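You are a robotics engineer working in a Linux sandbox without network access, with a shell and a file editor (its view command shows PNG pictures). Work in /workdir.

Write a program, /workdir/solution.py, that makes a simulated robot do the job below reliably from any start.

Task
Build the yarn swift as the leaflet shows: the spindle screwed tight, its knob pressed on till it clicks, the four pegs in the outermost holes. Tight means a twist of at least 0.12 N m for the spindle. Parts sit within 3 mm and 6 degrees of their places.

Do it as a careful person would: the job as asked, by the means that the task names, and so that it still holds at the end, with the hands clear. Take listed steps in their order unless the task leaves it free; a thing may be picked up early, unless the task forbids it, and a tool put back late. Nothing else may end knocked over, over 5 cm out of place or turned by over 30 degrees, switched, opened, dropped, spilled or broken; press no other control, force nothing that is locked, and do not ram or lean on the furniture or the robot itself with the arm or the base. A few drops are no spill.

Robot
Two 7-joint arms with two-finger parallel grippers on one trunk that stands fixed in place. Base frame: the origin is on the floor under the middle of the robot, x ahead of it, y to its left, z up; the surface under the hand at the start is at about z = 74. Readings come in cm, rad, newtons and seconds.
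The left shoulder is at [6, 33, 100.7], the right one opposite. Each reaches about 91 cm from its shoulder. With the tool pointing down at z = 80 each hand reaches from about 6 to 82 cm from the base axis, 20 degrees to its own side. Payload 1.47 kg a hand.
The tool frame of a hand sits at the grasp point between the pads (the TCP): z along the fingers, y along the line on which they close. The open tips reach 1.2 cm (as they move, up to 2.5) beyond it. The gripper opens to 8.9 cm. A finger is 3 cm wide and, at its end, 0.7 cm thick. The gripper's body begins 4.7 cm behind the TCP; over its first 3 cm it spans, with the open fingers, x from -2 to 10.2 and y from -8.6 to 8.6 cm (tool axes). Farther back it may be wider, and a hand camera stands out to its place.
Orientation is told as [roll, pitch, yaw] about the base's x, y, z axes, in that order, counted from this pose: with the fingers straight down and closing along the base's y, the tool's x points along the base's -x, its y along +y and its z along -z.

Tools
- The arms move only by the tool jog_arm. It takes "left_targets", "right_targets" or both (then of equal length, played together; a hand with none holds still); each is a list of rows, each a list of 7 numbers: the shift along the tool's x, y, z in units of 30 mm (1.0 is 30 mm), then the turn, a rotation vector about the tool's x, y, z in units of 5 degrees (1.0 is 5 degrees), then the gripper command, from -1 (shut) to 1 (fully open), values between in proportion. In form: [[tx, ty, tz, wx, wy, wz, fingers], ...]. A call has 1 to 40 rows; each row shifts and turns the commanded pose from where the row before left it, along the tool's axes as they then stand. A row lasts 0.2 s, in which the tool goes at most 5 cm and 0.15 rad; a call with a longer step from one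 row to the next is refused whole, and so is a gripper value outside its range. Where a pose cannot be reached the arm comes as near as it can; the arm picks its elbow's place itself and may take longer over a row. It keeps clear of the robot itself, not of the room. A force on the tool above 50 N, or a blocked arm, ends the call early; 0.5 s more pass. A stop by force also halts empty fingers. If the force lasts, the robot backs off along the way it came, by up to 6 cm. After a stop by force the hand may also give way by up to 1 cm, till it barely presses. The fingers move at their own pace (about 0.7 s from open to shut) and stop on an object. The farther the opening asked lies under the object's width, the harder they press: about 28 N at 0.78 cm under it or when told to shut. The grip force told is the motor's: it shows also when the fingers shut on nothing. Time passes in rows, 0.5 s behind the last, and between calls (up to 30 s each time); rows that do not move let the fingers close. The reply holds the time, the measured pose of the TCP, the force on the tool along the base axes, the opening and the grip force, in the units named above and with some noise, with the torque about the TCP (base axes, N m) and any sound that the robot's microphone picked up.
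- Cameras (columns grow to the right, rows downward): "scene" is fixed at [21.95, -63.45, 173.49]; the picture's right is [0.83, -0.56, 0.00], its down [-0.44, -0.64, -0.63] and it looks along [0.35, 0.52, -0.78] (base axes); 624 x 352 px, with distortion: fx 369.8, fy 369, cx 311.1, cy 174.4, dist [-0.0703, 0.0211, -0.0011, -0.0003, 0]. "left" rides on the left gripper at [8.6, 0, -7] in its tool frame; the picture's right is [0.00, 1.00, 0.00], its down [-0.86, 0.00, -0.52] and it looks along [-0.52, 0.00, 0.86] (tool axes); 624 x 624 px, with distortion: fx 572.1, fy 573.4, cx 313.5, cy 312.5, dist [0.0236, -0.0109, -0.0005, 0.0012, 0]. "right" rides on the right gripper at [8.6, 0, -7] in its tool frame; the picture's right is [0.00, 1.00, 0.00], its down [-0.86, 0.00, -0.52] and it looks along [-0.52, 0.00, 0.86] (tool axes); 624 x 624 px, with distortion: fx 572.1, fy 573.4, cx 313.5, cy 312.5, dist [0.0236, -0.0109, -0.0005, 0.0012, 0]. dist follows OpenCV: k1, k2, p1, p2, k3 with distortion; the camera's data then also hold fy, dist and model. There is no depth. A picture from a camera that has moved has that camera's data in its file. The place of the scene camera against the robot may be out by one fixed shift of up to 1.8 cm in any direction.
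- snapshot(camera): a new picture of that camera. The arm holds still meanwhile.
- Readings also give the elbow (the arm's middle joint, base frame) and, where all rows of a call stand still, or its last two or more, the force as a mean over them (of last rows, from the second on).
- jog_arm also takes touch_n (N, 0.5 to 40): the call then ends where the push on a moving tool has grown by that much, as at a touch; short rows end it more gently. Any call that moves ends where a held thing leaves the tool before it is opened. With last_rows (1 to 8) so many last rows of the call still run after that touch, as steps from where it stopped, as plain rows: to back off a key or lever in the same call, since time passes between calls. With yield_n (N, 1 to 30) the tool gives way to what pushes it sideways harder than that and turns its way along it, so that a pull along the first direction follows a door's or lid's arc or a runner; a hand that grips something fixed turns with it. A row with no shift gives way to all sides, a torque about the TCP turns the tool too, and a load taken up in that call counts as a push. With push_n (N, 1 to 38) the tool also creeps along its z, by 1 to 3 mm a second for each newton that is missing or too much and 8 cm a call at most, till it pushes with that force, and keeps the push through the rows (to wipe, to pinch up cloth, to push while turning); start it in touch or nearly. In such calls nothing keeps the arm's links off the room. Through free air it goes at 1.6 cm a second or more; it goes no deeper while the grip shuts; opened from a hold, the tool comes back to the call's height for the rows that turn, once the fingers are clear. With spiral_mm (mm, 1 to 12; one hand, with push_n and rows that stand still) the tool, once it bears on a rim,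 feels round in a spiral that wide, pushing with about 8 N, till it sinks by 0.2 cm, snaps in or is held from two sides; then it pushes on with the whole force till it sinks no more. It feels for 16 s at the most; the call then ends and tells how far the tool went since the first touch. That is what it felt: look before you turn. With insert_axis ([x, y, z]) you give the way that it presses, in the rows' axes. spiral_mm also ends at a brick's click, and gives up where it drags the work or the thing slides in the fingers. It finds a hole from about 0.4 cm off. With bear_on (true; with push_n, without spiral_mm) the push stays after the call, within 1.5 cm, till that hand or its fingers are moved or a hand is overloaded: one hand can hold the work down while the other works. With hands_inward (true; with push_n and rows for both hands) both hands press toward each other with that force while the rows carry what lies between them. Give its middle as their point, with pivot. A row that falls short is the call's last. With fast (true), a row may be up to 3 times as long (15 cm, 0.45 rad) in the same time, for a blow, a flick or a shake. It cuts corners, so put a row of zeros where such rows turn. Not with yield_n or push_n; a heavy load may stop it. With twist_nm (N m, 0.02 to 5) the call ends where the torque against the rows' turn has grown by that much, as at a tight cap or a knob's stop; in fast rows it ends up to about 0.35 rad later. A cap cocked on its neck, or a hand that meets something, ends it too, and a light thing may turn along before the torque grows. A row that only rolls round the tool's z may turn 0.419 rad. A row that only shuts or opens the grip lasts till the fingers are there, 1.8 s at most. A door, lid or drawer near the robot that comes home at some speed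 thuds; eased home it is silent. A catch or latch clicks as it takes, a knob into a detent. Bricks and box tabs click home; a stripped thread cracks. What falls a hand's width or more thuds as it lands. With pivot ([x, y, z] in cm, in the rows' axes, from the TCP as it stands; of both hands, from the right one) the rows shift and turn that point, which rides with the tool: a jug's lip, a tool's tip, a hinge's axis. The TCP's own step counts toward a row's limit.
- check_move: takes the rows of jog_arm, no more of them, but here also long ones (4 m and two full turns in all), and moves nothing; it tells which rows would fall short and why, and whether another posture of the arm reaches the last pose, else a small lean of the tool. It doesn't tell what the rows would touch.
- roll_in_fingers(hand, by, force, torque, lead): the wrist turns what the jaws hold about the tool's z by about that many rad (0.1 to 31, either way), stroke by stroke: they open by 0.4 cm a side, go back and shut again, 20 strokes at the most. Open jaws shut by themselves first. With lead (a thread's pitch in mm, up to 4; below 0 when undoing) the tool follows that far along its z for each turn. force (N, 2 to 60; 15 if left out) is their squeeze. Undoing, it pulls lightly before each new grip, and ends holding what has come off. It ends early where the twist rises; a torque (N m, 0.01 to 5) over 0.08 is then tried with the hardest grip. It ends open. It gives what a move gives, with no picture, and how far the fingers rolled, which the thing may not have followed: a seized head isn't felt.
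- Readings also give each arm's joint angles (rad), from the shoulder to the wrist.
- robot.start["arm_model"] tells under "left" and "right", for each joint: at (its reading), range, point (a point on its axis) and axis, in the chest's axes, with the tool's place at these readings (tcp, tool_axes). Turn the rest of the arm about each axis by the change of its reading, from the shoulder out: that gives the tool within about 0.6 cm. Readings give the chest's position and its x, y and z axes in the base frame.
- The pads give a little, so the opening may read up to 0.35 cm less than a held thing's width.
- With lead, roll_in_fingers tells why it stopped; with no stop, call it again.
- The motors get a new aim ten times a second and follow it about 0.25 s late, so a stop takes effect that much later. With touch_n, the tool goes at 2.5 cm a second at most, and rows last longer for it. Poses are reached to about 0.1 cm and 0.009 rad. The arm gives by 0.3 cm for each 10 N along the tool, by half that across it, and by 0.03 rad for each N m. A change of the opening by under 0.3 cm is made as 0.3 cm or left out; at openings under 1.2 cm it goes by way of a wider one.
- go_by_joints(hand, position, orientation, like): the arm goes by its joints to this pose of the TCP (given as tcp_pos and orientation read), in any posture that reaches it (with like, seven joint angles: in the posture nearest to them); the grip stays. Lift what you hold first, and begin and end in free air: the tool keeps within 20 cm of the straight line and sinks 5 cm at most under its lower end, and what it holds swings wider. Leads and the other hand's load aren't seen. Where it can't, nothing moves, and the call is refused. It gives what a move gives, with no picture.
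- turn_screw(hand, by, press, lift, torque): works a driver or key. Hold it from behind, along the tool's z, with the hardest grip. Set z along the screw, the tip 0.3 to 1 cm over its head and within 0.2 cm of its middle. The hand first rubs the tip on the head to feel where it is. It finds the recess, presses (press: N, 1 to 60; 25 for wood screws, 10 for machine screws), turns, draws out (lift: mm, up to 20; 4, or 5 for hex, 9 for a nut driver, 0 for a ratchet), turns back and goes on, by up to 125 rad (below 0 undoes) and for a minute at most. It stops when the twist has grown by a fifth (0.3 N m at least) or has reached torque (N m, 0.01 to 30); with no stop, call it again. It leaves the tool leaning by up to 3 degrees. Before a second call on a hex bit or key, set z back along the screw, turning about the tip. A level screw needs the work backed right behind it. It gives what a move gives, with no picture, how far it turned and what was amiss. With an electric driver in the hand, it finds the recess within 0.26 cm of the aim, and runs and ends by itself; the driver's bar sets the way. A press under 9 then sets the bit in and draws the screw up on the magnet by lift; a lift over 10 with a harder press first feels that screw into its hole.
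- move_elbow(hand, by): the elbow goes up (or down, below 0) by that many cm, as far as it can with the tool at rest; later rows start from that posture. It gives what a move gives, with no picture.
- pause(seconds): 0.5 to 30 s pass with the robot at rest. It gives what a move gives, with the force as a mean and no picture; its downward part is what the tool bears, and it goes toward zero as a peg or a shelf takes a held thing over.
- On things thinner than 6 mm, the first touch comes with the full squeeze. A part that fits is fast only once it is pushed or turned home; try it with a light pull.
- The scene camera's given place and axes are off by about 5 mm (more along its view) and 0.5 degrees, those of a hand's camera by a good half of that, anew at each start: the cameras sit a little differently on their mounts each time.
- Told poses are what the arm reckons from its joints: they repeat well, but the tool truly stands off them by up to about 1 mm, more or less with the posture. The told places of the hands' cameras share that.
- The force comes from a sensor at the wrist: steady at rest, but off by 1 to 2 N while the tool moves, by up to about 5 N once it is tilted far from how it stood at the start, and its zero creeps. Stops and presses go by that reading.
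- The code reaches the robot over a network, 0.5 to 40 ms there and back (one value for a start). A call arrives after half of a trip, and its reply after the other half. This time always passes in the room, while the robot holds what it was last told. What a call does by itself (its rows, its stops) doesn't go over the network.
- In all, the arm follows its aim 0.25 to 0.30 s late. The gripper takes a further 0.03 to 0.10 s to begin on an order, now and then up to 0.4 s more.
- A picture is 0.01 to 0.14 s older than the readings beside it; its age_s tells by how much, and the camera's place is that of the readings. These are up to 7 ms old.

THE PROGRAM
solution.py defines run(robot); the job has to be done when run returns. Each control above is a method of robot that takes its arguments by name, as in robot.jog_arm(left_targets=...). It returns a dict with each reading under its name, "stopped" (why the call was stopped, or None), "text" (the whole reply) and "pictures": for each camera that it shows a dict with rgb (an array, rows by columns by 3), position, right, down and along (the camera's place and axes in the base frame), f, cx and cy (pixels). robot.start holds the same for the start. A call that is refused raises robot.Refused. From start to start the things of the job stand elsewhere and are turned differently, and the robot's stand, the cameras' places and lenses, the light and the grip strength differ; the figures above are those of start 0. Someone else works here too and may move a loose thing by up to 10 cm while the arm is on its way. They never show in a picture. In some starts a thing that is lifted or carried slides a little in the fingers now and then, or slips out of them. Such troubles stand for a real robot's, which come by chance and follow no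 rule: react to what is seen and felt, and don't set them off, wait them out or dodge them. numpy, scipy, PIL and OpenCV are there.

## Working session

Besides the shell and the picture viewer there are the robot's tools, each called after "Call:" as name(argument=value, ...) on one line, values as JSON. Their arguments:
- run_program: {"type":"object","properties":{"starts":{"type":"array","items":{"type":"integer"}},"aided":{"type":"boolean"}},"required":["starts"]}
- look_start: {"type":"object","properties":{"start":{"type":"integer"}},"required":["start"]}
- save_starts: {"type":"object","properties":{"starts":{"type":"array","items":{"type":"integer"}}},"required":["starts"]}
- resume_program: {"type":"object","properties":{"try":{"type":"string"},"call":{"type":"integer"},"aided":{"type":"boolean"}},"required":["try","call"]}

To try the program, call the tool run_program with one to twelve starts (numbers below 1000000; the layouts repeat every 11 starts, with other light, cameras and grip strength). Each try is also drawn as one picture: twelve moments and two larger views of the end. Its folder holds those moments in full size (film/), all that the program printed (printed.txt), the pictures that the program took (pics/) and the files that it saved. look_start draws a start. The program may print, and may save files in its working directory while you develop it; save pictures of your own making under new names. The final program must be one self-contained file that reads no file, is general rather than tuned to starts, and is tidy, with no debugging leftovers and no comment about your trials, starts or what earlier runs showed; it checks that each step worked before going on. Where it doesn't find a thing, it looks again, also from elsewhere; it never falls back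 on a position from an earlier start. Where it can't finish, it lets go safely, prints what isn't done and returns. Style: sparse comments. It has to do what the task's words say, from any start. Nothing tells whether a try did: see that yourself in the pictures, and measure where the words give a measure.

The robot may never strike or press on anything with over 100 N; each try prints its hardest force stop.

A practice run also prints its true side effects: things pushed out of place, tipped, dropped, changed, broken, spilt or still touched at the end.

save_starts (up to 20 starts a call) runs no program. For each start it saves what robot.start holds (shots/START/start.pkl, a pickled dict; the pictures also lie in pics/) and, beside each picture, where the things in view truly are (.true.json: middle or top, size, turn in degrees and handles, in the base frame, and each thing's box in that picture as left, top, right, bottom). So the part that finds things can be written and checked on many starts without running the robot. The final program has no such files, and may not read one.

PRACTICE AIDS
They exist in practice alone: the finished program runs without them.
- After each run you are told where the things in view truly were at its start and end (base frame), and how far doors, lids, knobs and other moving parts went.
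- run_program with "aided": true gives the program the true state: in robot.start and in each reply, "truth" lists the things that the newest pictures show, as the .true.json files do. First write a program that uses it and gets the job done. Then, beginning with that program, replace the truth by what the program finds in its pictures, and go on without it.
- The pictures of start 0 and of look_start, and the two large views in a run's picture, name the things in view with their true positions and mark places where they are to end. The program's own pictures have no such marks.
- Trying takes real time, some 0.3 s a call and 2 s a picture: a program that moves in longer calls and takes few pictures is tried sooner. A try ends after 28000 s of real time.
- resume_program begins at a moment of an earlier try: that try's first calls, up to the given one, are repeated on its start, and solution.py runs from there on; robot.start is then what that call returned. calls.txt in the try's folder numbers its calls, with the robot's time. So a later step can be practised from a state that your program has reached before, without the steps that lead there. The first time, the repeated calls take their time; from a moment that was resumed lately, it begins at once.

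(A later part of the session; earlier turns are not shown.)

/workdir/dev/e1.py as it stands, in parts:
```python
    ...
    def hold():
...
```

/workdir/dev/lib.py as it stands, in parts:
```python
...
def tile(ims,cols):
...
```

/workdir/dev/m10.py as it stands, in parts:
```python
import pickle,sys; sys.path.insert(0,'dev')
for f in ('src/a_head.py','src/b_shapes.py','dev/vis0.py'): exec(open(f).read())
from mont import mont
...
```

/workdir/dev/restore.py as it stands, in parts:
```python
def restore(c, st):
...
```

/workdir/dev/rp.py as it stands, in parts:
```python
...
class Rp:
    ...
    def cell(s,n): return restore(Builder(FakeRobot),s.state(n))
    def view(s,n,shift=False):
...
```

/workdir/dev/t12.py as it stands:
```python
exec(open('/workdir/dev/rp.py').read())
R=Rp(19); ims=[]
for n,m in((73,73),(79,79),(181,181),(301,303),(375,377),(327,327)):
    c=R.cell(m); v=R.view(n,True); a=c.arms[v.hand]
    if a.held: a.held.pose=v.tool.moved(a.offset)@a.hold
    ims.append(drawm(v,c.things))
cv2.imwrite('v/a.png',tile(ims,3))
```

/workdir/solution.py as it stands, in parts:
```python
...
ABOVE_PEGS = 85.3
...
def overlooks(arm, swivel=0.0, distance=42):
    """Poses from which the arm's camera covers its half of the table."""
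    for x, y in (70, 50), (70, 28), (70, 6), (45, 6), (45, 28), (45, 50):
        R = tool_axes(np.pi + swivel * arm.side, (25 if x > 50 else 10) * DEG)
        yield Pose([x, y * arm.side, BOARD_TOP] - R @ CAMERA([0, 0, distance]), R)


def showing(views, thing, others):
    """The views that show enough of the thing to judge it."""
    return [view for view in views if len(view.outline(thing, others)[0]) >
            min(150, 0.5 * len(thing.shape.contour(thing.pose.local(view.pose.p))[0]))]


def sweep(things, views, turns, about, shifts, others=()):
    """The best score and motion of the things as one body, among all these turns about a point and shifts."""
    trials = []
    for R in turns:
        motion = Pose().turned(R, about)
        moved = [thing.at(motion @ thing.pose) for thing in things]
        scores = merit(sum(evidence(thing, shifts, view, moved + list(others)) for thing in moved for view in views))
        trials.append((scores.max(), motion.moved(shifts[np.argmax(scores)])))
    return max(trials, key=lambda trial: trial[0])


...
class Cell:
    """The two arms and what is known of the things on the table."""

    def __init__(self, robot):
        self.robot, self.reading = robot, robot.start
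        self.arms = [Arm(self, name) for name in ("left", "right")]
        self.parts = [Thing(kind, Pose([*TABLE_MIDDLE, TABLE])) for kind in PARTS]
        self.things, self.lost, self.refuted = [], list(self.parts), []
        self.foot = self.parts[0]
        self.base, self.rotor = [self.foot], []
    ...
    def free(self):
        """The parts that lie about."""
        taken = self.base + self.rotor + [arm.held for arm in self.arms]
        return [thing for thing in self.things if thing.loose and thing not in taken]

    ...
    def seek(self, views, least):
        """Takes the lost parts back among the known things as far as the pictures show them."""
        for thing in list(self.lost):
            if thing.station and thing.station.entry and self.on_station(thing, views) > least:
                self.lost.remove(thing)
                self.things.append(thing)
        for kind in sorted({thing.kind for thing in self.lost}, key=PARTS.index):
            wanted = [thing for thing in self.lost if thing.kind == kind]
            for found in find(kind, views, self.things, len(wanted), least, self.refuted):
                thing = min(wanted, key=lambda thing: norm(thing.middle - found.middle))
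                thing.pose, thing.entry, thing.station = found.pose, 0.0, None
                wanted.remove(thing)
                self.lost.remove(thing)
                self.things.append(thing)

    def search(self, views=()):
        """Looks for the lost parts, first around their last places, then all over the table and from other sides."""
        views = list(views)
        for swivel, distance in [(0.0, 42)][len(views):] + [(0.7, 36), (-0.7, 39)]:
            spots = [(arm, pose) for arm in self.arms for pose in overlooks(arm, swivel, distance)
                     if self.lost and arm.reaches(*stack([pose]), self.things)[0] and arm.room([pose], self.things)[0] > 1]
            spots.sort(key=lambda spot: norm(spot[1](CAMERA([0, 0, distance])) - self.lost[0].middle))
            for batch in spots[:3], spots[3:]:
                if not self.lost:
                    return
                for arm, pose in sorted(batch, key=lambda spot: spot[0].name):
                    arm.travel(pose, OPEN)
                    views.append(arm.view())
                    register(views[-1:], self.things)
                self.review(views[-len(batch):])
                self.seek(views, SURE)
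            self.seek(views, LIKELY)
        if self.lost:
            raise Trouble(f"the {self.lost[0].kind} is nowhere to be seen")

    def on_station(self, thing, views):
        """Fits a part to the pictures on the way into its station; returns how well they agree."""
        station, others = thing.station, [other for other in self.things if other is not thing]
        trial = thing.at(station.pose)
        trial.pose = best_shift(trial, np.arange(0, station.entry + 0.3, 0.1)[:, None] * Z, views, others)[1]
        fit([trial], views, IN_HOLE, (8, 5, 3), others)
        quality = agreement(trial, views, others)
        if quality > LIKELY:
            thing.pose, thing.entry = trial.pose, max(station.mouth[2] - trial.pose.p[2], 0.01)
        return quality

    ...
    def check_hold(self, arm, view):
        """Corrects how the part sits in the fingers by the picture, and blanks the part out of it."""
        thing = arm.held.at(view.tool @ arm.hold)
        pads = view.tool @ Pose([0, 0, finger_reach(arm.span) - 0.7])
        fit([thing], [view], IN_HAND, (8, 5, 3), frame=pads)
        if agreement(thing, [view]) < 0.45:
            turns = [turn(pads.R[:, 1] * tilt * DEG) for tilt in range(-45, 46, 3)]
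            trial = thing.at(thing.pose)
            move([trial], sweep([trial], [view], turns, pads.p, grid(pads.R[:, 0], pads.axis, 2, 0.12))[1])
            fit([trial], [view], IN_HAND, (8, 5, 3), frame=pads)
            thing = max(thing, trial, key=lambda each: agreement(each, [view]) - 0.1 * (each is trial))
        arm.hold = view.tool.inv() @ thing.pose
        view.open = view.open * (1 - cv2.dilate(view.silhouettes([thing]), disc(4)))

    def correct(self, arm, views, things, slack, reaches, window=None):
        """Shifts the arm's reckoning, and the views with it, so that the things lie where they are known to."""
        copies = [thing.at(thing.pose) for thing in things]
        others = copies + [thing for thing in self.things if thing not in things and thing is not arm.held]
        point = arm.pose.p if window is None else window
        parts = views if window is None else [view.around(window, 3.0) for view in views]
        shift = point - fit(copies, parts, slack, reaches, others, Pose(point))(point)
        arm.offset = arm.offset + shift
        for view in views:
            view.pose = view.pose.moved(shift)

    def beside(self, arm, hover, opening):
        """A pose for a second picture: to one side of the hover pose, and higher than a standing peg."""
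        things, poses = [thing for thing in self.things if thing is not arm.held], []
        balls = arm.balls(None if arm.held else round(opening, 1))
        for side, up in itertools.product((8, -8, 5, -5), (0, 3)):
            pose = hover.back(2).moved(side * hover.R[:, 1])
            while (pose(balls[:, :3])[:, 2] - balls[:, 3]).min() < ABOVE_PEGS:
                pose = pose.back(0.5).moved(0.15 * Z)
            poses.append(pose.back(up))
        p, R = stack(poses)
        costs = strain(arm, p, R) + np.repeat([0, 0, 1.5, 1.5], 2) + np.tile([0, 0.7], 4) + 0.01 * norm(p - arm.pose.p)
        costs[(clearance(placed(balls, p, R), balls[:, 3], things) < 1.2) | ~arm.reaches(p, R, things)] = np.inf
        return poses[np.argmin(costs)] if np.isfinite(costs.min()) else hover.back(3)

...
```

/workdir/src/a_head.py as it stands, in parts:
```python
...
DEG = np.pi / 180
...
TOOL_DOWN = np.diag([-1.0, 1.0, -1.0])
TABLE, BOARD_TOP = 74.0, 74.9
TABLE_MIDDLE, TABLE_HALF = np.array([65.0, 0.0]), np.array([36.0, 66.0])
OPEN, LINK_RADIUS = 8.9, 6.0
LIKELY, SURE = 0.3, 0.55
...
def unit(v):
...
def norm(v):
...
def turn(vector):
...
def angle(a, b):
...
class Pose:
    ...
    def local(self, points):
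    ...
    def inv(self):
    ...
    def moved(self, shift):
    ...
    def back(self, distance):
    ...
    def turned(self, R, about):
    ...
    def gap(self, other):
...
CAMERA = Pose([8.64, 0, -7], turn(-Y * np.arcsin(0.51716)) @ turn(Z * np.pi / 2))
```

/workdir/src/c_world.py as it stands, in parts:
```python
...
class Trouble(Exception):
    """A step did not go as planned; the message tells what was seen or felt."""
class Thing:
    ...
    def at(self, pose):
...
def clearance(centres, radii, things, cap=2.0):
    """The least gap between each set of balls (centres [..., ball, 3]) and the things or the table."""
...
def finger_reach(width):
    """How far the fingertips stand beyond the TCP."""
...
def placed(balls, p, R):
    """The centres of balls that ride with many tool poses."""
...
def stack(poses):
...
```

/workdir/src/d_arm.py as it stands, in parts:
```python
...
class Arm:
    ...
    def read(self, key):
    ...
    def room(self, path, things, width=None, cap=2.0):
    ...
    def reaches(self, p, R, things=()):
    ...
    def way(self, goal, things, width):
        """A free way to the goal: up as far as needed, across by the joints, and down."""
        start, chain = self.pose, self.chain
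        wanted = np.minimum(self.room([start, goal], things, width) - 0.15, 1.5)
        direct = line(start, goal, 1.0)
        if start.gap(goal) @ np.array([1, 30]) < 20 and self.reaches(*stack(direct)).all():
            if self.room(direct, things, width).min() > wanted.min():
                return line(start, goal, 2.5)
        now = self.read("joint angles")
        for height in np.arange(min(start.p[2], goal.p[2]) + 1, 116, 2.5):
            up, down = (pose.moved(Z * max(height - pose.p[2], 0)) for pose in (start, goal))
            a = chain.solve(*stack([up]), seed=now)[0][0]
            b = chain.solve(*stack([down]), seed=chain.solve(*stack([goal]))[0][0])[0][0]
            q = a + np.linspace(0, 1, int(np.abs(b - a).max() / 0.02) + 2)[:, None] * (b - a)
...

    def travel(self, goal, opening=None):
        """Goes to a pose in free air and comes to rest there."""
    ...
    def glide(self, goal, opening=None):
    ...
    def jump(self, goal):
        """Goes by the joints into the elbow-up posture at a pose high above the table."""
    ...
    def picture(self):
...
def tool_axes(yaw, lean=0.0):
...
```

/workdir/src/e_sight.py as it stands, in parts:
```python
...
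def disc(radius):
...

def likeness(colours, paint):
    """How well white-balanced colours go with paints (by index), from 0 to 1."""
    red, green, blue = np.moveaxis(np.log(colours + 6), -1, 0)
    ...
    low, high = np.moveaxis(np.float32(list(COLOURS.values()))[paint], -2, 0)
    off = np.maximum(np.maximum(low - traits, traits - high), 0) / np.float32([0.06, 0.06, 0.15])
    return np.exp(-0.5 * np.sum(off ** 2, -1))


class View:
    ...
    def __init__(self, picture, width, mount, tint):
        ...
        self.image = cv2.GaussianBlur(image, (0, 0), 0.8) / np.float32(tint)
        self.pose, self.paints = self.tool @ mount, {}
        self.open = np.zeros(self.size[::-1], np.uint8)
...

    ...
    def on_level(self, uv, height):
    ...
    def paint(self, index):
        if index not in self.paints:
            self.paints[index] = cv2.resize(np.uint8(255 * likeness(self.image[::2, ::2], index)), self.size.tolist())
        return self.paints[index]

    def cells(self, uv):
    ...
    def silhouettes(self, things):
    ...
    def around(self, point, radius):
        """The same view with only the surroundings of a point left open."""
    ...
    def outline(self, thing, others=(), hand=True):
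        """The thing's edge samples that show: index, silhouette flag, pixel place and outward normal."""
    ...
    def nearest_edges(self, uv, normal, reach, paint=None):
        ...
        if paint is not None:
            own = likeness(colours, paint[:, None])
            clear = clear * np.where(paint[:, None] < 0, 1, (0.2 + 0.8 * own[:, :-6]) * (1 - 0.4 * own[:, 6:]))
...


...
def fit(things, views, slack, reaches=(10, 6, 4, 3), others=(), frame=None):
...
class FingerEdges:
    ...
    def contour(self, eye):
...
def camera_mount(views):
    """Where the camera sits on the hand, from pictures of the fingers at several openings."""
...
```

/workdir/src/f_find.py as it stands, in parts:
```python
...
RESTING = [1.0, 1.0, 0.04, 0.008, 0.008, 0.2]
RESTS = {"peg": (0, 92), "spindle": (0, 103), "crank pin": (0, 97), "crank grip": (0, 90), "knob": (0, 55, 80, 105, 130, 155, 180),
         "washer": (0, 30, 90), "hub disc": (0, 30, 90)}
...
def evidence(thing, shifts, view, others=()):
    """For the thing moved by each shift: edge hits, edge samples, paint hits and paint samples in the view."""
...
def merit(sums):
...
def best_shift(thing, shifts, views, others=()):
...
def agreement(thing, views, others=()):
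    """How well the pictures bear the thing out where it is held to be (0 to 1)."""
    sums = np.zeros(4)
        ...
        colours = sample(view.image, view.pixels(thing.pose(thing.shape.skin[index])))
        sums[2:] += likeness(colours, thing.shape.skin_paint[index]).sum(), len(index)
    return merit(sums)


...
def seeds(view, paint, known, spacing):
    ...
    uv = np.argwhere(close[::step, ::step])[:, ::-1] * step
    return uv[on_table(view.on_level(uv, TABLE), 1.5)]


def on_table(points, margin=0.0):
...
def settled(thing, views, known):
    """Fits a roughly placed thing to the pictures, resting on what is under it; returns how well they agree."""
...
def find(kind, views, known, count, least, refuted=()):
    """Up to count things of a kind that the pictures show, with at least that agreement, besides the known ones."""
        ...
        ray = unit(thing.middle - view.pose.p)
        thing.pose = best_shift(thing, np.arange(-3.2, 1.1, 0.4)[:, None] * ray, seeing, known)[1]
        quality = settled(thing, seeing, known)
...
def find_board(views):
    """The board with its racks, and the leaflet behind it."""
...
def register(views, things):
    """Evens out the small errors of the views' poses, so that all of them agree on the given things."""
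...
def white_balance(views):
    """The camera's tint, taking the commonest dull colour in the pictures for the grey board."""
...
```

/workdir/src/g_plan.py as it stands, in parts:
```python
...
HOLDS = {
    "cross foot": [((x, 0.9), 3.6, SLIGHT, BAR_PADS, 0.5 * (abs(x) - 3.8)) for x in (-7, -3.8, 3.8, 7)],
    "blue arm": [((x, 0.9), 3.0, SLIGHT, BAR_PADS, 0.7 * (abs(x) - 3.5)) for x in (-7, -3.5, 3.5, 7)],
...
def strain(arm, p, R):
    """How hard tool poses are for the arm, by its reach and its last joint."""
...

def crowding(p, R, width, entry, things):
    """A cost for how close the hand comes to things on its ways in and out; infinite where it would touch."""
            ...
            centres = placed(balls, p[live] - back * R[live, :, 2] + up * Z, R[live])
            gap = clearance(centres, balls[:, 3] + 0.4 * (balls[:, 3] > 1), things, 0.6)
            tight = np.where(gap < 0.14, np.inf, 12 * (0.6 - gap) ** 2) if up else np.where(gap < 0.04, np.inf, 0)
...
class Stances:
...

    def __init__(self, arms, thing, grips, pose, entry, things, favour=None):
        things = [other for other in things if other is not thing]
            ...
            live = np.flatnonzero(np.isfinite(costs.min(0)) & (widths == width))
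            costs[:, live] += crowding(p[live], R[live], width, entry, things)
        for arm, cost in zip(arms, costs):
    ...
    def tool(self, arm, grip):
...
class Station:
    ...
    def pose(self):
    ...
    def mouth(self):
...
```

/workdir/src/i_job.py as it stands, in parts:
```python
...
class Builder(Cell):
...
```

```bash
cd /workdir && cat > dev/t13.py <<'E'
exec(open('/workdir/dev/rp.py').read())
R=Rp(19)
for ns,m,fin in(((179,181),181,[65.21,12.0]),((223,225),225,[67.12,9.16]),((263,265),265,[62.31,10.17]),((325,327),327,[65.2,12.05]),((473,475),475,[65.34,12.03])):
    c=R.cell(m); vs=[R.view(n) for n in ns]; a=c.arms[vs[0].hand]
    for v in vs:
        t=a.held.at(v.tool@a.hold); v.open=v.open*(1-cv2.dilate(v.silhouettes([t]),disc(4)))
    hub=(Pose([*fin,0],vs[1].tool.R)@a.hold).p
    print(a.held.kind,'felt hub',hub[:2],'tool yaw',vs[1].tool.yaw/DEG,'cam dir',unit(vs[1].pose.p-vs[1].tool.p)[:2])
    for name,group in(('base',c.base+c.rotor),('spindle',[t for t in c.base if t.kind in('spindle','washer')])):
        for views,zs in((vs,.3),(vs,.001),(vs[:1],.001),(vs[1:],.001)):
            g=[t.at(t.pose.moved(-a.offset*[1,1,0])) for t in group]
            fit(g,views,[.4,.4,zs,1e-4,1e-4,.03],(10,6,4,3,3),g,Pose(g[0].pose.p))
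            print('   ',name,len(views),zs,'err',(g[0].pose.p-hub)[:2],'dz',round(g[0].pose.p[2]-group[0].pose.p[2],2),'n',[sum(len(v.outline(t,g)[0]) for t in g) for v in views])
E
OMP_NUM_THREADS=1 python3 dev/t13.py
```

```text
washer felt hub [65.18 12.  ] tool yaw -14.601056915720802 cam dir [ 0.76 -0.18]
    base 2 0.3 err [0.03 0.09] dz 0.08 n [386, 342]
    base 2 0.001 err [0.01 0.12] dz 0.0 n [388, 340]
    base 1 0.001 err [-0.    0.13] dz 0.0 n [387]
    base 1 0.001 err [-0.    0.09] dz 0.0 n [340]
    spindle 2 0.3 err [0.03 0.07] dz 0.03 n [129, 92]
    spindle 2 0.001 err [0.02 0.08] dz 0.0 n [129, 92]
    spindle 1 0.001 err [0.03 0.07] dz -0.0 n [129]
    spindle 1 0.001 err [0.   0.08] dz 0.0 n [92]
blue arm felt hub [65.23 12.13] tool yaw -57.56720084645565 cam dir [ 0.43 -0.65]
    base 2 0.3 err [-0.03  0.01] dz 0.08 n [359, 286]
    base 2 0.001 err [-0.03  0.05] dz 0.0 n [363, 286]
    base 1 0.001 err [-0.02  0.05] dz 0.0 n [362]
    base 1 0.001 err [-0.06  0.05] dz 0.0 n [285]
    spindle 2 0.3 err [-0.04 -0.04] dz -0.06 n [200, 0]
    spindle 2 0.001 err [-0.04 -0.08] dz -0.0 n [200, 0]
    spindle 1 0.001 err [-0.04 -0.08] dz -0.0 n [200]
    spindle 1 0.001 err [-0.04  0.05] dz 0.0 n [0]
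white arm felt hub [65.19 12.11] tool yaw -146.0746576077823 cam dir [-0.64 -0.45]
    base 2 0.3 err [-0.03  0.07] dz 0.0 n [444, 307]
    base 2 0.001 err [-0.03  0.07] dz -0.0 n [445, 307]
    base 1 0.001 err [-0.    0.09] dz -0.0 n [447]
    base 1 0.001 err [-0.03  0.08] dz 0.0 n [308]
    spindle 2 0.3 err [-0.05  0.05] dz 0.06 n [200, 0]
    spindle 2 0.001 err [-0.02  0.05] dz 0.0 n [200, 0]
    spindle 1 0.001 err [-0.02  0.05] dz 0.0 n [200]
    spindle 1 0.001 err [0.09 0.11] dz 0.0 n [0]
hub disc felt hub [65.13 12.08] tool yaw -15.036731810113517 cam dir [ 0.76 -0.19]
    base 2 0.3 err [0.01 0.06] dz -0.07 n [442, 621]
    base 2 0.001 err [0.04 0.04] dz -0.0 n [441, 613]
    base 1 0.001 err [0.03 0.07] dz -0.0 n [443]
    base 1 0.001 err [0.07 0.05] dz -0.0 n [609]
    spindle 2 0.3 err [0.01 0.07] dz 0.15 n [180, 129]
    spindle 2 0.001 err [-0.06  0.19] dz 0.0 n [180, 129]
    spindle 1 0.001 err [-0.07  0.19] dz 0.0 n [180]
    spindle 1 0.001 err [0.02 0.06] dz -0.0 n [131]
knob felt hub [65.3  12.05] tool yaw -14.958561953955561 cam dir [ 0.76 -0.19]
    base 2 0.3 err [ 0.03 -0.  ] dz -0.07 n [459, 726]
    base 2 0.001 err [ 0.05 -0.03] dz -0.0 n [451, 720]
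    base 1 0.001 err [ 0.03 -0.01] dz -0.0 n [453]
    base 1 0.001 err [ 0.06 -0.02] dz -0.0 n [720]
    spindle 2 0.3 err [-0.01  0.02] dz 0.08 n [161, 150]
    spindle 2 0.001 err [-0.02  0.03] dz 0.0 n [163, 151]
    spindle 1 0.001 err [-0.08  0.14] dz 0.0 n [163]
    spindle 1 0.001 err [-0.07  0.03] dz 0.0 n [150]
```

```bash
cd /workdir && OMP_NUM_THREADS=1 python3 dev/t12.py && python3 -c "
import cv2; im=cv2.imread('/workdir/v/a.png'); print(im.shape)"
```

```text
(1248, 1872, 3)
```

View /workdir/v/a.png

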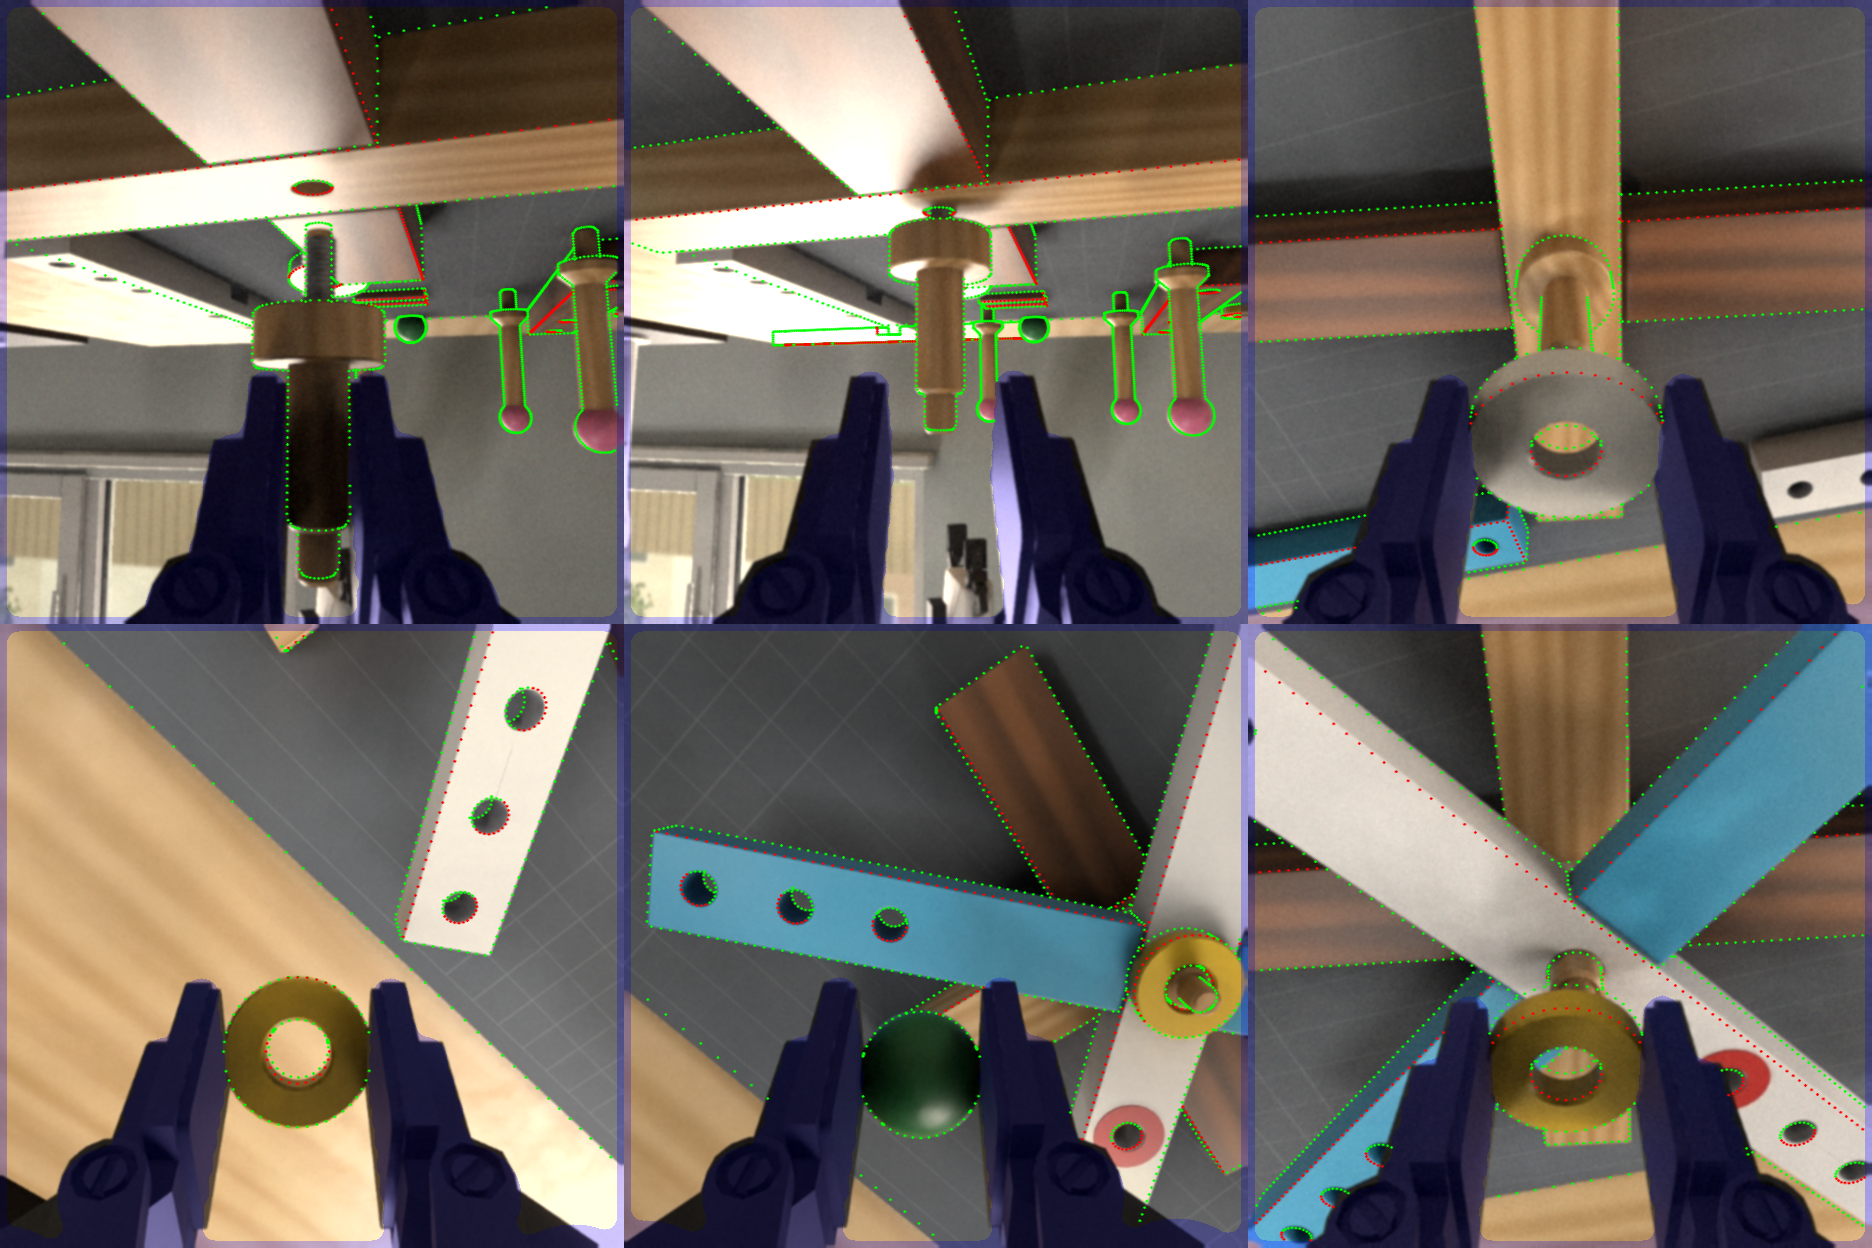

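```bash
cd /workdir && cp -r src /tmp/src_ctx4 && python3 - <<'E'
import re
def sub(f,a,b,n=1):
    s=open(f).read(); assert s.count(a)>=1,(f,a); open(f,'w').write(s.replace(a,b) if n==0 else s.replace(a,b,n))
f='src/e_sight.py'
sub(f,'def likeness(colours, paint):\n    """How well white-balanced colours go with paints (by index), from 0 to 1."""',
      'def likeness(colours, paint, shade=0.0):\n    """How well white-balanced colours go with paints (by index), from 0 to 1; shade allows them to be darker."""')
sub(f,'np.maximum(np.maximum(low - traits, traits - high), 0)','np.maximum(np.maximum(low - np.float32([0, 0, shade]) - traits, traits - high), 0)')
sub(f,'self.pose, self.paints = self.tool @ mount, {}','self.pose, self.paints, self.shade = self.tool @ mount, {}, 0.0')
sub(f,'''            self.paints[index] = cv2.resize(np.uint8(255 * likeness(self.image[::2, ::2], index)), self.size.tolist())
        return self.paints[index]
''','''            like = likeness(self.image[::2, ::2], index, self.shade)
            self.paints[index] = cv2.resize(np.uint8(255 * like), self.size.tolist())
        return self.paints[index]

    def shaded(self):
        """The same view, with allowance for the hand's shadow."""
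        view = copy.copy(self)
        view.shade, view.paints = 1.0, {}
        return view

    def commands(self, points):
        """Whether points are near enough and seen steeply enough to be clear of glare."""
        return (angle(self.pose.p - points, Z) < 62 * DEG) & (norm(self.pose.p - points) < 65)
''')
sub(f,'own = likeness(colours, paint[:, None])','own = likeness(colours, paint[:, None], self.shade)')
f='src/f_find.py'
sub(f,'likeness(colours, thing.shape.skin_paint[index]).sum()','likeness(colours, thing.shape.skin_paint[index], view.shade).sum()')
sub(f,'    return uv[on_table(view.on_level(uv, TABLE), 1.5)]','    places = view.on_level(uv, TABLE)\n    return uv[on_table(places, 1.5) & view.commands(places)]')
sub(f,'np.arange(-3.2, 1.1, 0.4)','np.arange(-7.2, 1.1, 0.4)')
f='src/g_plan.py'
sub(f,'def crowding(p, R, width, entry, things):','def crowding(p, R, width, entry, things, ease):')
sub(f,'gap = clearance(centres, balls[:, 3] + 0.4 * (balls[:, 3] > 1), things, 0.6)','gap = clearance(centres, balls[:, 3] + 0.4 * (balls[:, 3] > 1) - ease, things, 0.6)')
sub(f,'def __init__(self, arms, thing, grips, pose, entry, things, favour=None):','def __init__(self, arms, thing, grips, pose, entry, things, favour=None, ease=0.0):')
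sub(f,'crowding(p[live], R[live], width, entry, things)','crowding(p[live], R[live], width, entry, things, ease)')
f='src/d_arm.py'
sub(f,'''        now = self.read("joint angles")
        for height in np.arange(min(start.p[2], goal.p[2]) + 1, 116, 2.5):''','''        now, balls = self.read("joint angles"), self.balls(width)
        lowest = min(start.p[2], goal.p[2]) + 1
        if norm((goal.p - start.p)[:2]) > 15:
            lowest = max(lowest, ABOVE_PEGS + max(np.max(balls[:, 3] - balls[:, :3] @ pose.R[2]) for pose in (start, goal)))
        for height in np.arange(lowest, 116, 2.5):''')
sub('src/a_head.py','TABLE, BOARD_TOP = 74.0, 74.9','TABLE, BOARD_TOP, ABOVE_PEGS = 74.0, 74.9, 85.3')
E
cat > src/h_cell.py <<'E'


# ---------------------------------------------------------------- keeping track

PARTS = ["foot", "blue arm", "white arm", "cross foot", "peg", "peg", "peg", "peg", "washer", "hub disc", "knob",
         "crank grip", "spindle", "crank pin"]
SHIFT = [0.2, 0.2, 0.025, 1e-4, 1e-4, 1e-4]
IN_HAND = [0.05, 0.03, 0.05, 0.015, 0.03, 0.015]
IN_HOLE = [0.1, 0.1, 0.1, 0.04, 0.04, 0.02]


def overlook(arm, x, y, swivel=0.0, distance=42):
    R = tool_axes(np.pi + swivel * arm.side, (25 if x > 50 else 10) * DEG)
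    return Pose([x, y, BOARD_TOP] - R @ CAMERA([0, 0, distance]), R)


def overlooks(arm, swivel=0.0, distance=42):
    """Poses from which the arm's camera covers its half of the table."""
    spots = (70, 50), (70, 28), (70, 6), (45, 6), (45, 28), (45, 50)
    return [overlook(arm, x, y * arm.side, swivel, distance) for x, y in spots]


def showing(views, thing, others):
    """The views that show enough of the thing to judge it."""
    return [view for view in views if len(view.outline(thing, others)[0]) >
            min(150, 0.5 * len(thing.shape.contour(thing.pose.local(view.pose.p))[0]))]


def sweep(things, views, turns, about, shifts, others=()):
    """The best score and motion of the things as one body, among all these turns about a point and shifts."""
    trials = []
    for R in turns:
        motion = Pose().turned(R, about)
        moved = [thing.at(motion @ thing.pose) for thing in things]
        scores = merit(sum(evidence(thing, shifts, view, moved + list(others)) for thing in moved for view in views))
        trials.append((scores.max(), motion.moved(shifts[np.argmax(scores)])))
    return max(trials, key=lambda trial: trial[0])


def move(things, motion):
    for thing in things:
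        thing.pose = motion @ thing.pose


def grid(one, other, reach, step):
    steps = np.arange(-round(reach / step), round(reach / step) + 1) * step
    return np.array([a * one + b * other for a in steps for b in steps])


class Cell:
    """The two arms and what is known of the things on the table."""

    def __init__(self, robot):
        self.robot, self.reading = robot, robot.start
        self.arms = [Arm(self, name) for name in ("left", "right")]
        self.parts = [Thing(kind, Pose([*TABLE_MIDDLE, TABLE])) for kind in PARTS]
        self.things, self.lost, self.refuted = [], list(self.parts), []
        self.foot = self.parts[0]
        self.base, self.rotor = [self.foot], []

    @property
    def free(self):
        """The parts that lie about."""
        taken = self.base + self.rotor + [arm.held for arm in self.arms]
        return [thing for thing in self.things if thing.loose and thing not in taken]

    def but(self, *things):
        return [thing for thing in self.things if thing not in things]

    @property
    def nearest_arm(self):
        return min(self.arms, key=lambda arm: norm(self.foot.pose.p - arm.chain.shoulder))

    def make_way_for(self, arm):
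        for other in self.arms:
            if other is not arm and other.pose.gap(other.rest)[0] > 5:
                other.glide(other.rest)

    def lose(self, thing):
        self.things.remove(thing)
        self.lost.append(thing)

    def survey(self):
        for arm in self.arms:
            arm.jump(arm.rest)
        views = []
        for arm in self.arms:
            pictures = []
            for pose in overlooks(arm):
                arm.travel(pose, OPEN)
                pictures.append(arm.picture())
                if len(pictures) == 1:
                    fingers = [arm.view(pictures[0])]
                    for opening in 6.6, 4.4, 2.2:
                        arm.fingers(opening)
                        fingers.append(arm.view())
                    arm.mount = camera_mount(fingers)
            arm.tint = white_balance([arm.view(picture) for picture in pictures])
            views += [arm.view(picture) for picture in pictures]
        self.things += find_board(views)
        register(views, self.things)
        self.seek(views, SURE)
        self.search(views)

    def seek(self, views, least):
        """Takes the lost parts back among the known things as far as the pictures show them."""
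        for thing in list(self.lost):
            if thing.station and thing.station.entry and self.on_station(thing, views) > least:
                self.lost.remove(thing)
                self.things.append(thing)
        for kind in sorted({thing.kind for thing in self.lost}, key=PARTS.index):
            wanted = [thing for thing in self.lost if thing.kind == kind]
            for found in find(kind, views, self.things, len(wanted), least, self.refuted):
                thing = min(wanted, key=lambda thing: norm(thing.middle - found.middle))
                thing.pose, thing.entry, thing.station = found.pose, 0.0, None
                wanted.remove(thing)
                self.lost.remove(thing)
                self.things.append(thing)

    def search(self, views=()):
        """Looks for the lost parts, first around their last places, then all over the table and from other sides."""
        views = list(views)
        for swivel, distance in [(0.0, 42)][len(views):] + [(0.7, 36), (-0.7, 39)]:
            spots = [(arm, pose) for arm in self.arms for pose in overlooks(arm, swivel, distance)
                     if self.lost and arm.reaches(*stack([pose]), self.things)[0] and arm.room([pose], self.things)[0] > 1]
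            spots.sort(key=lambda spot: norm(spot[1](CAMERA([0, 0, distance])) - self.lost[0].middle))
            for batch in spots[:3], spots[3:]:
                if not self.lost:
                    return
                for arm, pose in sorted(batch, key=lambda spot: spot[0].name):
                    arm.travel(pose, OPEN)
                    views.append(arm.view())
                    register(views[-1:], self.things)
                self.follow_swift(views[-len(batch):])
                self.review(views[-len(batch):])
                self.seek(views, SURE)
            self.seek(views, LIKELY)
        if self.lost:
            raise Trouble(f"the {self.lost[0].kind} is nowhere to be seen")

    def on_station(self, thing, views):
        """Fits a part to the pictures on the way into its station; returns how well they agree."""
        station, others, trials = thing.station, self.but(thing), []
        heights = np.arange(0, station.entry + 0.3, 0.1)[:, None] * Z
        for shifts in heights, (heights[:, None] + grid(X, Y, 0.45, 0.15)).reshape(-1, 3):
            trial = thing.at(station.pose)
            if trials or agreement(trial, views, others) < SURE:
                trial.pose = best_shift(trial, shifts, views, others)[1]
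            fit([trial], views, IN_HOLE, (8, 5, 3), others)
            trials.append((agreement(trial, views, others), trial.pose))
            if trials[-1][0] > SURE:
                break
        quality, pose = max(trials, key=lambda pair: pair[0])
        if quality > LIKELY:
            thing.pose, thing.entry = pose, max(station.mouth[2] - pose.p[2], 0.01)
        return quality

    def follow_swift(self, views):
        """Brings the base, which may slide, and the rotor, which turns on it, up to date; False if they are gone."""
        def refit():
            fit(group, views, [play, play, 0.005, 1e-4, 1e-4, 0.05], (14, 9, 6, 4, 3), self.things, Pose(self.foot.pose.p))
            return max((agreement(thing, seeing, self.things) for thing in group[:2]
                        if (seeing := showing(views, thing, self.things))), default=1.0)

        for group, play in (self.base, 0.3), (self.rotor, 0.003):
            if self.foot in self.things and group:
                hub, before = self.foot.pose.p, group[0].pose
                quality = refit()
                if quality < 0.45:
                    span, shifts = (45, grid(X, Y, 11, 0.35)) if group is self.base else (90, np.zeros((1, 3)))
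                    turns = [turn(Z * yaw * DEG) for yaw in np.arange(-span, span + 1, 1.5)]
                    score, motion = sweep(group[:2], views, turns, hub, shifts, self.base if group is self.rotor else ())
                    fitted = group[0].pose
                    move(group, motion)
                    swept = refit() if score > LIKELY else 0.0
                    if swept < max(quality + 0.15, 0.45):
                        move(group, (fitted if quality > 0.2 else before) @ group[0].pose.inv())
                        if quality < 0.2:
                            return False
                if group is self.base:
                    move(self.rotor, Pose(self.foot.pose.p - hub))
        return True

    def review(self, views, focus=None):
        """Checks the free parts in view against the pictures; those that are not where they were count as lost."""
        for thing in self.free:
            steep = [view for view in views if view.commands(thing.middle)]
            seeing = views if thing is focus else showing(steep, thing, self.things)
            if seeing and (thing is focus or agreement(thing, seeing, self.things) < 0.4):
                before = thing.at(thing.pose)
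                quality = self.on_station(thing, seeing) if thing.entry else settled(thing, seeing, self.things)
                if quality < (0.4 if thing is focus else LIKELY):
                    thing.pose = before.pose
                    self.refuted.append(before)
                    self.lose(thing)

    def check_hold(self, arm, view):
        """Corrects how the part sits in the fingers by the picture, and blanks the part out of it."""
        pads, views = view.tool @ Pose([0, 0, finger_reach(arm.span) - 0.7]), [view.shaded()]
        trials, slides = [], grid(pads.R[:, 0], pads.axis, 2, 0.1)
        for doubt, tilts in (0.0, []), (0.12, [0]), (0.2, range(-45, 46, 3)):
            trial = arm.held.at(view.tool @ arm.hold)
            if tilts:
                move([trial], sweep([trial], views, [turn(pads.R[:, 1] * tilt * DEG) for tilt in tilts], pads.p, slides)[1])
            fit([trial], views, IN_HAND, (8, 5, 3), frame=pads)
            trials.append((agreement(trial, views) - doubt, trial))
            if trials[-1][0] > 0.65 or tilts and trial.kind == "knob":
                break
        thing = max(trials, key=lambda pair: pair[0])[1]
        arm.hold = view.tool.inv() @ thing.pose
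        view.open = view.open * (1 - cv2.dilate(view.silhouettes([thing]), disc(4)))

    def correct(self, arm, views, things, reaches, window=None):
        """Shifts the arm's reckoning, and the views with it, so that the things lie where they are known to."""
        copies = [thing.at(thing.pose) for thing in things]
        point = arm.pose.p if window is None else window
        parts = [(view if window is None else view.around(window, 3.0)).shaded() for view in views]
        shift = point - fit(copies, parts, SHIFT, reaches, copies + self.but(arm.held, *things), Pose(point))(point)
        arm.offset = arm.offset + shift
        for view in views:
            view.pose = view.pose.moved(shift)

    def beside(self, arm, hover, opening):
        """A pose for a second picture: to one side of the hover pose, and higher than a standing peg."""
        things, poses = self.but(arm.held), []
        balls = arm.balls(None if arm.held else round(opening, 1))
        for side, up in itertools.product((8, -8, 5, -5), (0, 3)):
            pose = hover.back(2).moved(side * hover.R[:, 1])
            while (pose(balls[:, :3])[:, 2] - balls[:, 3]).min() < ABOVE_PEGS:
                pose = pose.back(0.5).moved(0.15 * Z)
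            poses.append(pose.back(up))
        p, R = stack(poses)
        costs = strain(arm, p, R) + np.repeat([0, 0, 1.5, 1.5], 2) + np.tile([0, 0.7], 4) + 0.01 * norm(p - arm.pose.p)
        costs[(clearance(placed(balls, p, R), balls[:, 3], things) < 1.2) | ~arm.reaches(p, R, things)] = np.inf
        return poses[np.argmin(costs)] if np.isfinite(costs.min()) else hover.back(3)

    def look(self, arm, poses, opening=None):
        """Takes pictures from the poses and squares the arm's reckoning with the things that lie still."""
        views = []
        for pose in poses:
            arm.travel(pose, opening)
            views.append(arm.view())
            if arm.held:
                self.check_hold(arm, views[-1])
        arm.offset = np.zeros(3)
        self.correct(arm, views, self.but(arm.held, *self.base, *self.rotor), (10, 6, 4, 3))
        return views

    def overview(self, arm):
        """Pictures of the whole swift from above."""
        x, y, _ = self.foot.pose.p
        views = self.look(arm, [overlook(arm, x + 3, y + side * arm.side) for side in (8, -6)])
        if not self.follow_swift(views):
            raise Trouble("the swift is not to be seen")
        return views

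    def inspect(self, arm, poses, opening=None, focus=None):
        """Takes close pictures and brings the things up to date with them."""
        views = self.look(arm, poses, opening)
        if not self.follow_swift([view.shaded() for view in views]):
            self.overview(arm)
            raise Trouble("the swift has moved")
        self.review([view.shaded() for view in views], focus)
        self.seek(views, SURE)
        return views
E
cat > dev/t14.py <<'E'
exec(open('/workdir/dev/rp.py').read())
run=int(sys.argv[1]); R=Rp(run); prev=None; c=None; last=0
want=set(map(int,sys.argv[2:]))
for k,st in enumerate(R.S):
    if st['tag']!='inspect': continue
    ns=sorted(n for n in R.pics if last<n<=st['n'] and n>39)[-2:]; last=st['n']
    if len(ns)==2 and ns[1]-ns[0]>2: ns=ns[1:]
    if want and st['n'] not in want: continue
    c=restore(Builder(FakeRobot),st); before=restore(Builder(FakeRobot),R.S[k-1]); t0=time.time()
    vs=[R.view(n) for n in ns]; a=c.arms[vs[0].hand]; out=f"#{st['n']} {a.name[0]}{len(ns)} lean{angle(vs[0].tool.axis,-Z)/DEG:.0f}"
    if a.held:
        for v in vs:
            h=a.hold; o=v.open; c.check_hold(a,v); w=v.shaded(); w.open=o; m=a.held.shape.middle
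            out+=f" hold {a.held.kind} q{agreement(a.held.at(v.tool@a.hold),[w]):.2f} d{norm(a.hold(m)-h(m)):.2f} r{a.hold.gap(h)[1]/DEG:.1f}"
    a.offset=np.zeros(3); c.correct(a,vs,c.but(a.held,*c.base,*c.rotor),(10,6,4,3)); sv=[v.shaded() for v in vs]
    ok=c.follow_swift(sv)
    q=[round(agreement(t,s,c.things),2) if (s:=showing(sv,t,c.things)) else None for t in c.base[:2]+c.rotor[:2]]
    lost=list(c.lost); c.review(sv)
    print(out,'off',a.offset,ok,'raw foot',(c.foot.pose.p-a.offset)[:2],f'{c.foot.pose.yaw/DEG:.1f}',*q,[t.kind for t in c.lost if t not in lost] or '',f'{time.time()-t0:.1f}s')
E
cat > /tmp/stub.py <<'E'
E
OMP_NUM_THREADS=1 python3 dev/t14.py 19
```

```text
#44 l2 lean5 off [ 0.02  0.1  -0.01] True raw foot [64.88 12.04] -90.3 None  0.3s
#53 l2 lean0 hold cross foot q0.69 d0.00 r0.0 hold cross foot q0.73 d0.00 r0.0 off [-0.04  0.11  0.  ] True raw foot [65.03 12.09] -90.0 None  0.3s
#61 l1 lean0 off [-0.12  0.14  0.  ] True raw foot [65.04 12.08] -89.9 None  0.2s
#65 l2 lean54 off [-0.15  0.01  0.01] True raw foot [65.11 12.02] -90.1 None None  0.4s
#73 l2 lean50 hold spindle q0.47 d0.01 r0.1 hold spindle q0.45 d0.01 r0.1 off [-0.36  0.04 -0.01] True raw foot [65.05 11.98] -90.1 None 0.61  1.8s
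#79 l1 lean50 off [-0.33  0.06  0.  ] True raw foot [65.04 12.06] -90.0 None 0.75  0.3s
#83 l2 lean0 off [-0.29  0.09 -0.01] True raw foot [65.15 12.14] -89.8 0.6 0.89  0.6s
#147 l1 lean0 off [ 0.01  0.09 -0.  ] True raw foot [65.22 12.11] -90.0 0.8 0.77  0.2s
#151 l2 lean0 off [-0.29  0.1  -0.01] True raw foot [65.25 12.12] -90.0 0.81 0.88  0.6s
#168 l1 lean0 off [-0.1  0.1 -0. ] True raw foot [65.29 12.02] -101.2 None 0.86  0.2s
#172 l2 lean13 off [-0.06  0.05 -0.  ] True raw foot [65.21 12.17] -101.2 0.72 None  0.3s
#181 l2 lean0 hold washer q0.60 d0.01 r0.4 hold washer q0.56 d0.01 r0.2 off [-0.11  0.12 -0.  ] True raw foot [65.19 12.11] -101.2 0.73 None  1.4s
#190 l1 lean1 off [-0.12  0.08  0.01] True raw foot [65.14 12.08] -101.2 0.66 None  0.2s
#195 r2 lean15 off [-0.    0.09 -0.01] True raw foot [64.94 12.11] -101.4 0.78 0.86  0.4s
#203 r2 lean15 hold peg q0.79 d0.00 r0.1 hold peg q0.80 d0.01 r0.1 off [-0.07  0.01  0.02] True raw foot [65.   12.18] -101.6 None None  0.4s
#212 r1 lean16 off [-0.09 -0.    0.  ] True raw foot [65.01 12.2 ] -101.7 None None  0.2s
#217 l2 lean0 off [-0.11  0.06  0.  ] True raw foot [65.22 11.88] -101.5 None None  0.3s
#225 l2 lean0 hold blue arm q0.67 d0.01 r0.1 hold blue arm q0.69 d0.01 r0.1 off [-0.09 -0.    0.  ] True raw foot [65.19 12.18] -101.1 None None  0.3s
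#240 l1 lean0 off [-0.13  0.04  0.01] True raw foot [65.1  12.24] -101.1 0.6 0.82  0.2s
#245 r2 lean6 off [0. 0. 0.] True raw foot [64.97 12.28] -101.1 None None None  0.1s
#256 l2 lean0 off [-0.08  0.05  0.  ] True raw foot [65.06 12.24] -101.2 None None None  0.5s
#265 l2 lean0 hold white arm q0.74 d0.02 r0.2 hold white arm q0.71 d0.00 r0.1 off [-0.06  0.04 -0.  ] True raw foot [65.24 12.23] -101.2 None None 0.68  0.4s
#286 l1 lean0 off [-0.19  0.13 -0.  ] True raw foot [65.28 12.22] -101.3 None None None  0.3s
#291 r2 lean30 off [-0.17 -0.03 -0.  ] True raw foot [65.26 12.37] -101.3 None None None None  0.3s
#303 r2 lean5 hold hub disc q0.76 d0.00 r0.0 hold hub disc q0.74 d0.01 r0.1 off [-0.01 -0.   -0.  ] True raw foot [64.92 12.25] -100.6 None None None 0.7  0.3s
#312 r1 lean10 off [-0.07  0.01  0.  ] True raw foot [65.1  12.35] -101.4 None None None None  0.1s
#317 l2 lean0 off [-0.22 -0.03  0.  ] True raw foot [65.26 12.39] -101.4 None None None None  0.2s
#327 l2 lean0 hold hub disc q0.41 d0.00 r0.1 hold hub disc q0.45 d0.00 r0.1 off [-0.14  0.14  0.  ] True raw foot [65.14 12.19] -101.2 None None 0.76 0.33  1.7s
#363 l1 lean1 off [-0.09  0.05  0.  ] True raw foot [65.28 12.07] -101.3 None None 0.75 0.29  0.5s
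#368 r2 lean15 off [-0.16  0.04 -0.  ] True raw foot [65.13 12.36] -101.3 None None None None  0.2s
#377 r2 lean15 hold knob q0.69 d0.01 r0.1 hold knob q0.72 d0.01 r0.1 off [ 0.08  0.06 -0.  ] True raw foot [65.07 12.04] -101.4 None None 0.73 None  0.6s
#381 r2 lean59 hold knob q0.71 d0.01 r0.1 hold knob q0.74 d0.01 r0.1 off [-0.02  0.13  0.01] True raw foot [65.21 11.97] -101.3 None None 0.41 0.79  0.8s
#453 r2 lean21 hold knob q0.62 d0.00 r0.0 hold knob q0.60 d0.00 r0.0 off [ 0.04 -0.01 -0.  ] True raw foot [65.11 12.31] -101.0 None None None 0.56  0.6s
#462 r1 lean21 off [-0.01  0.13  0.  ] True raw foot [65.19 12.19] -102.0 None None 0.76 0.76  0.3s
#467 l2 lean0 off [-0.12  0.05  0.  ] True raw foot [65.3  12.08] -101.3 None None 0.74 0.63  1.4s
#475 l2 lean0 hold knob q0.65 d0.01 r0.0 hold knob q0.64 d0.01 r0.0 off [-0.14  0.13  0.  ] True raw foot [65.31 12.09] -101.3 None None 0.7 0.41  0.7s
#482 l1 lean0 off [-0.08  0.    0.  ] True raw foot [65.32 12.08] -101.2 None None 0.71 0.54  0.4s
#492 l1 lean0 off [-0.1   0.17  0.  ] True raw foot [65.3  12.08] -101.2 None None 0.78 0.63  0.4s
```

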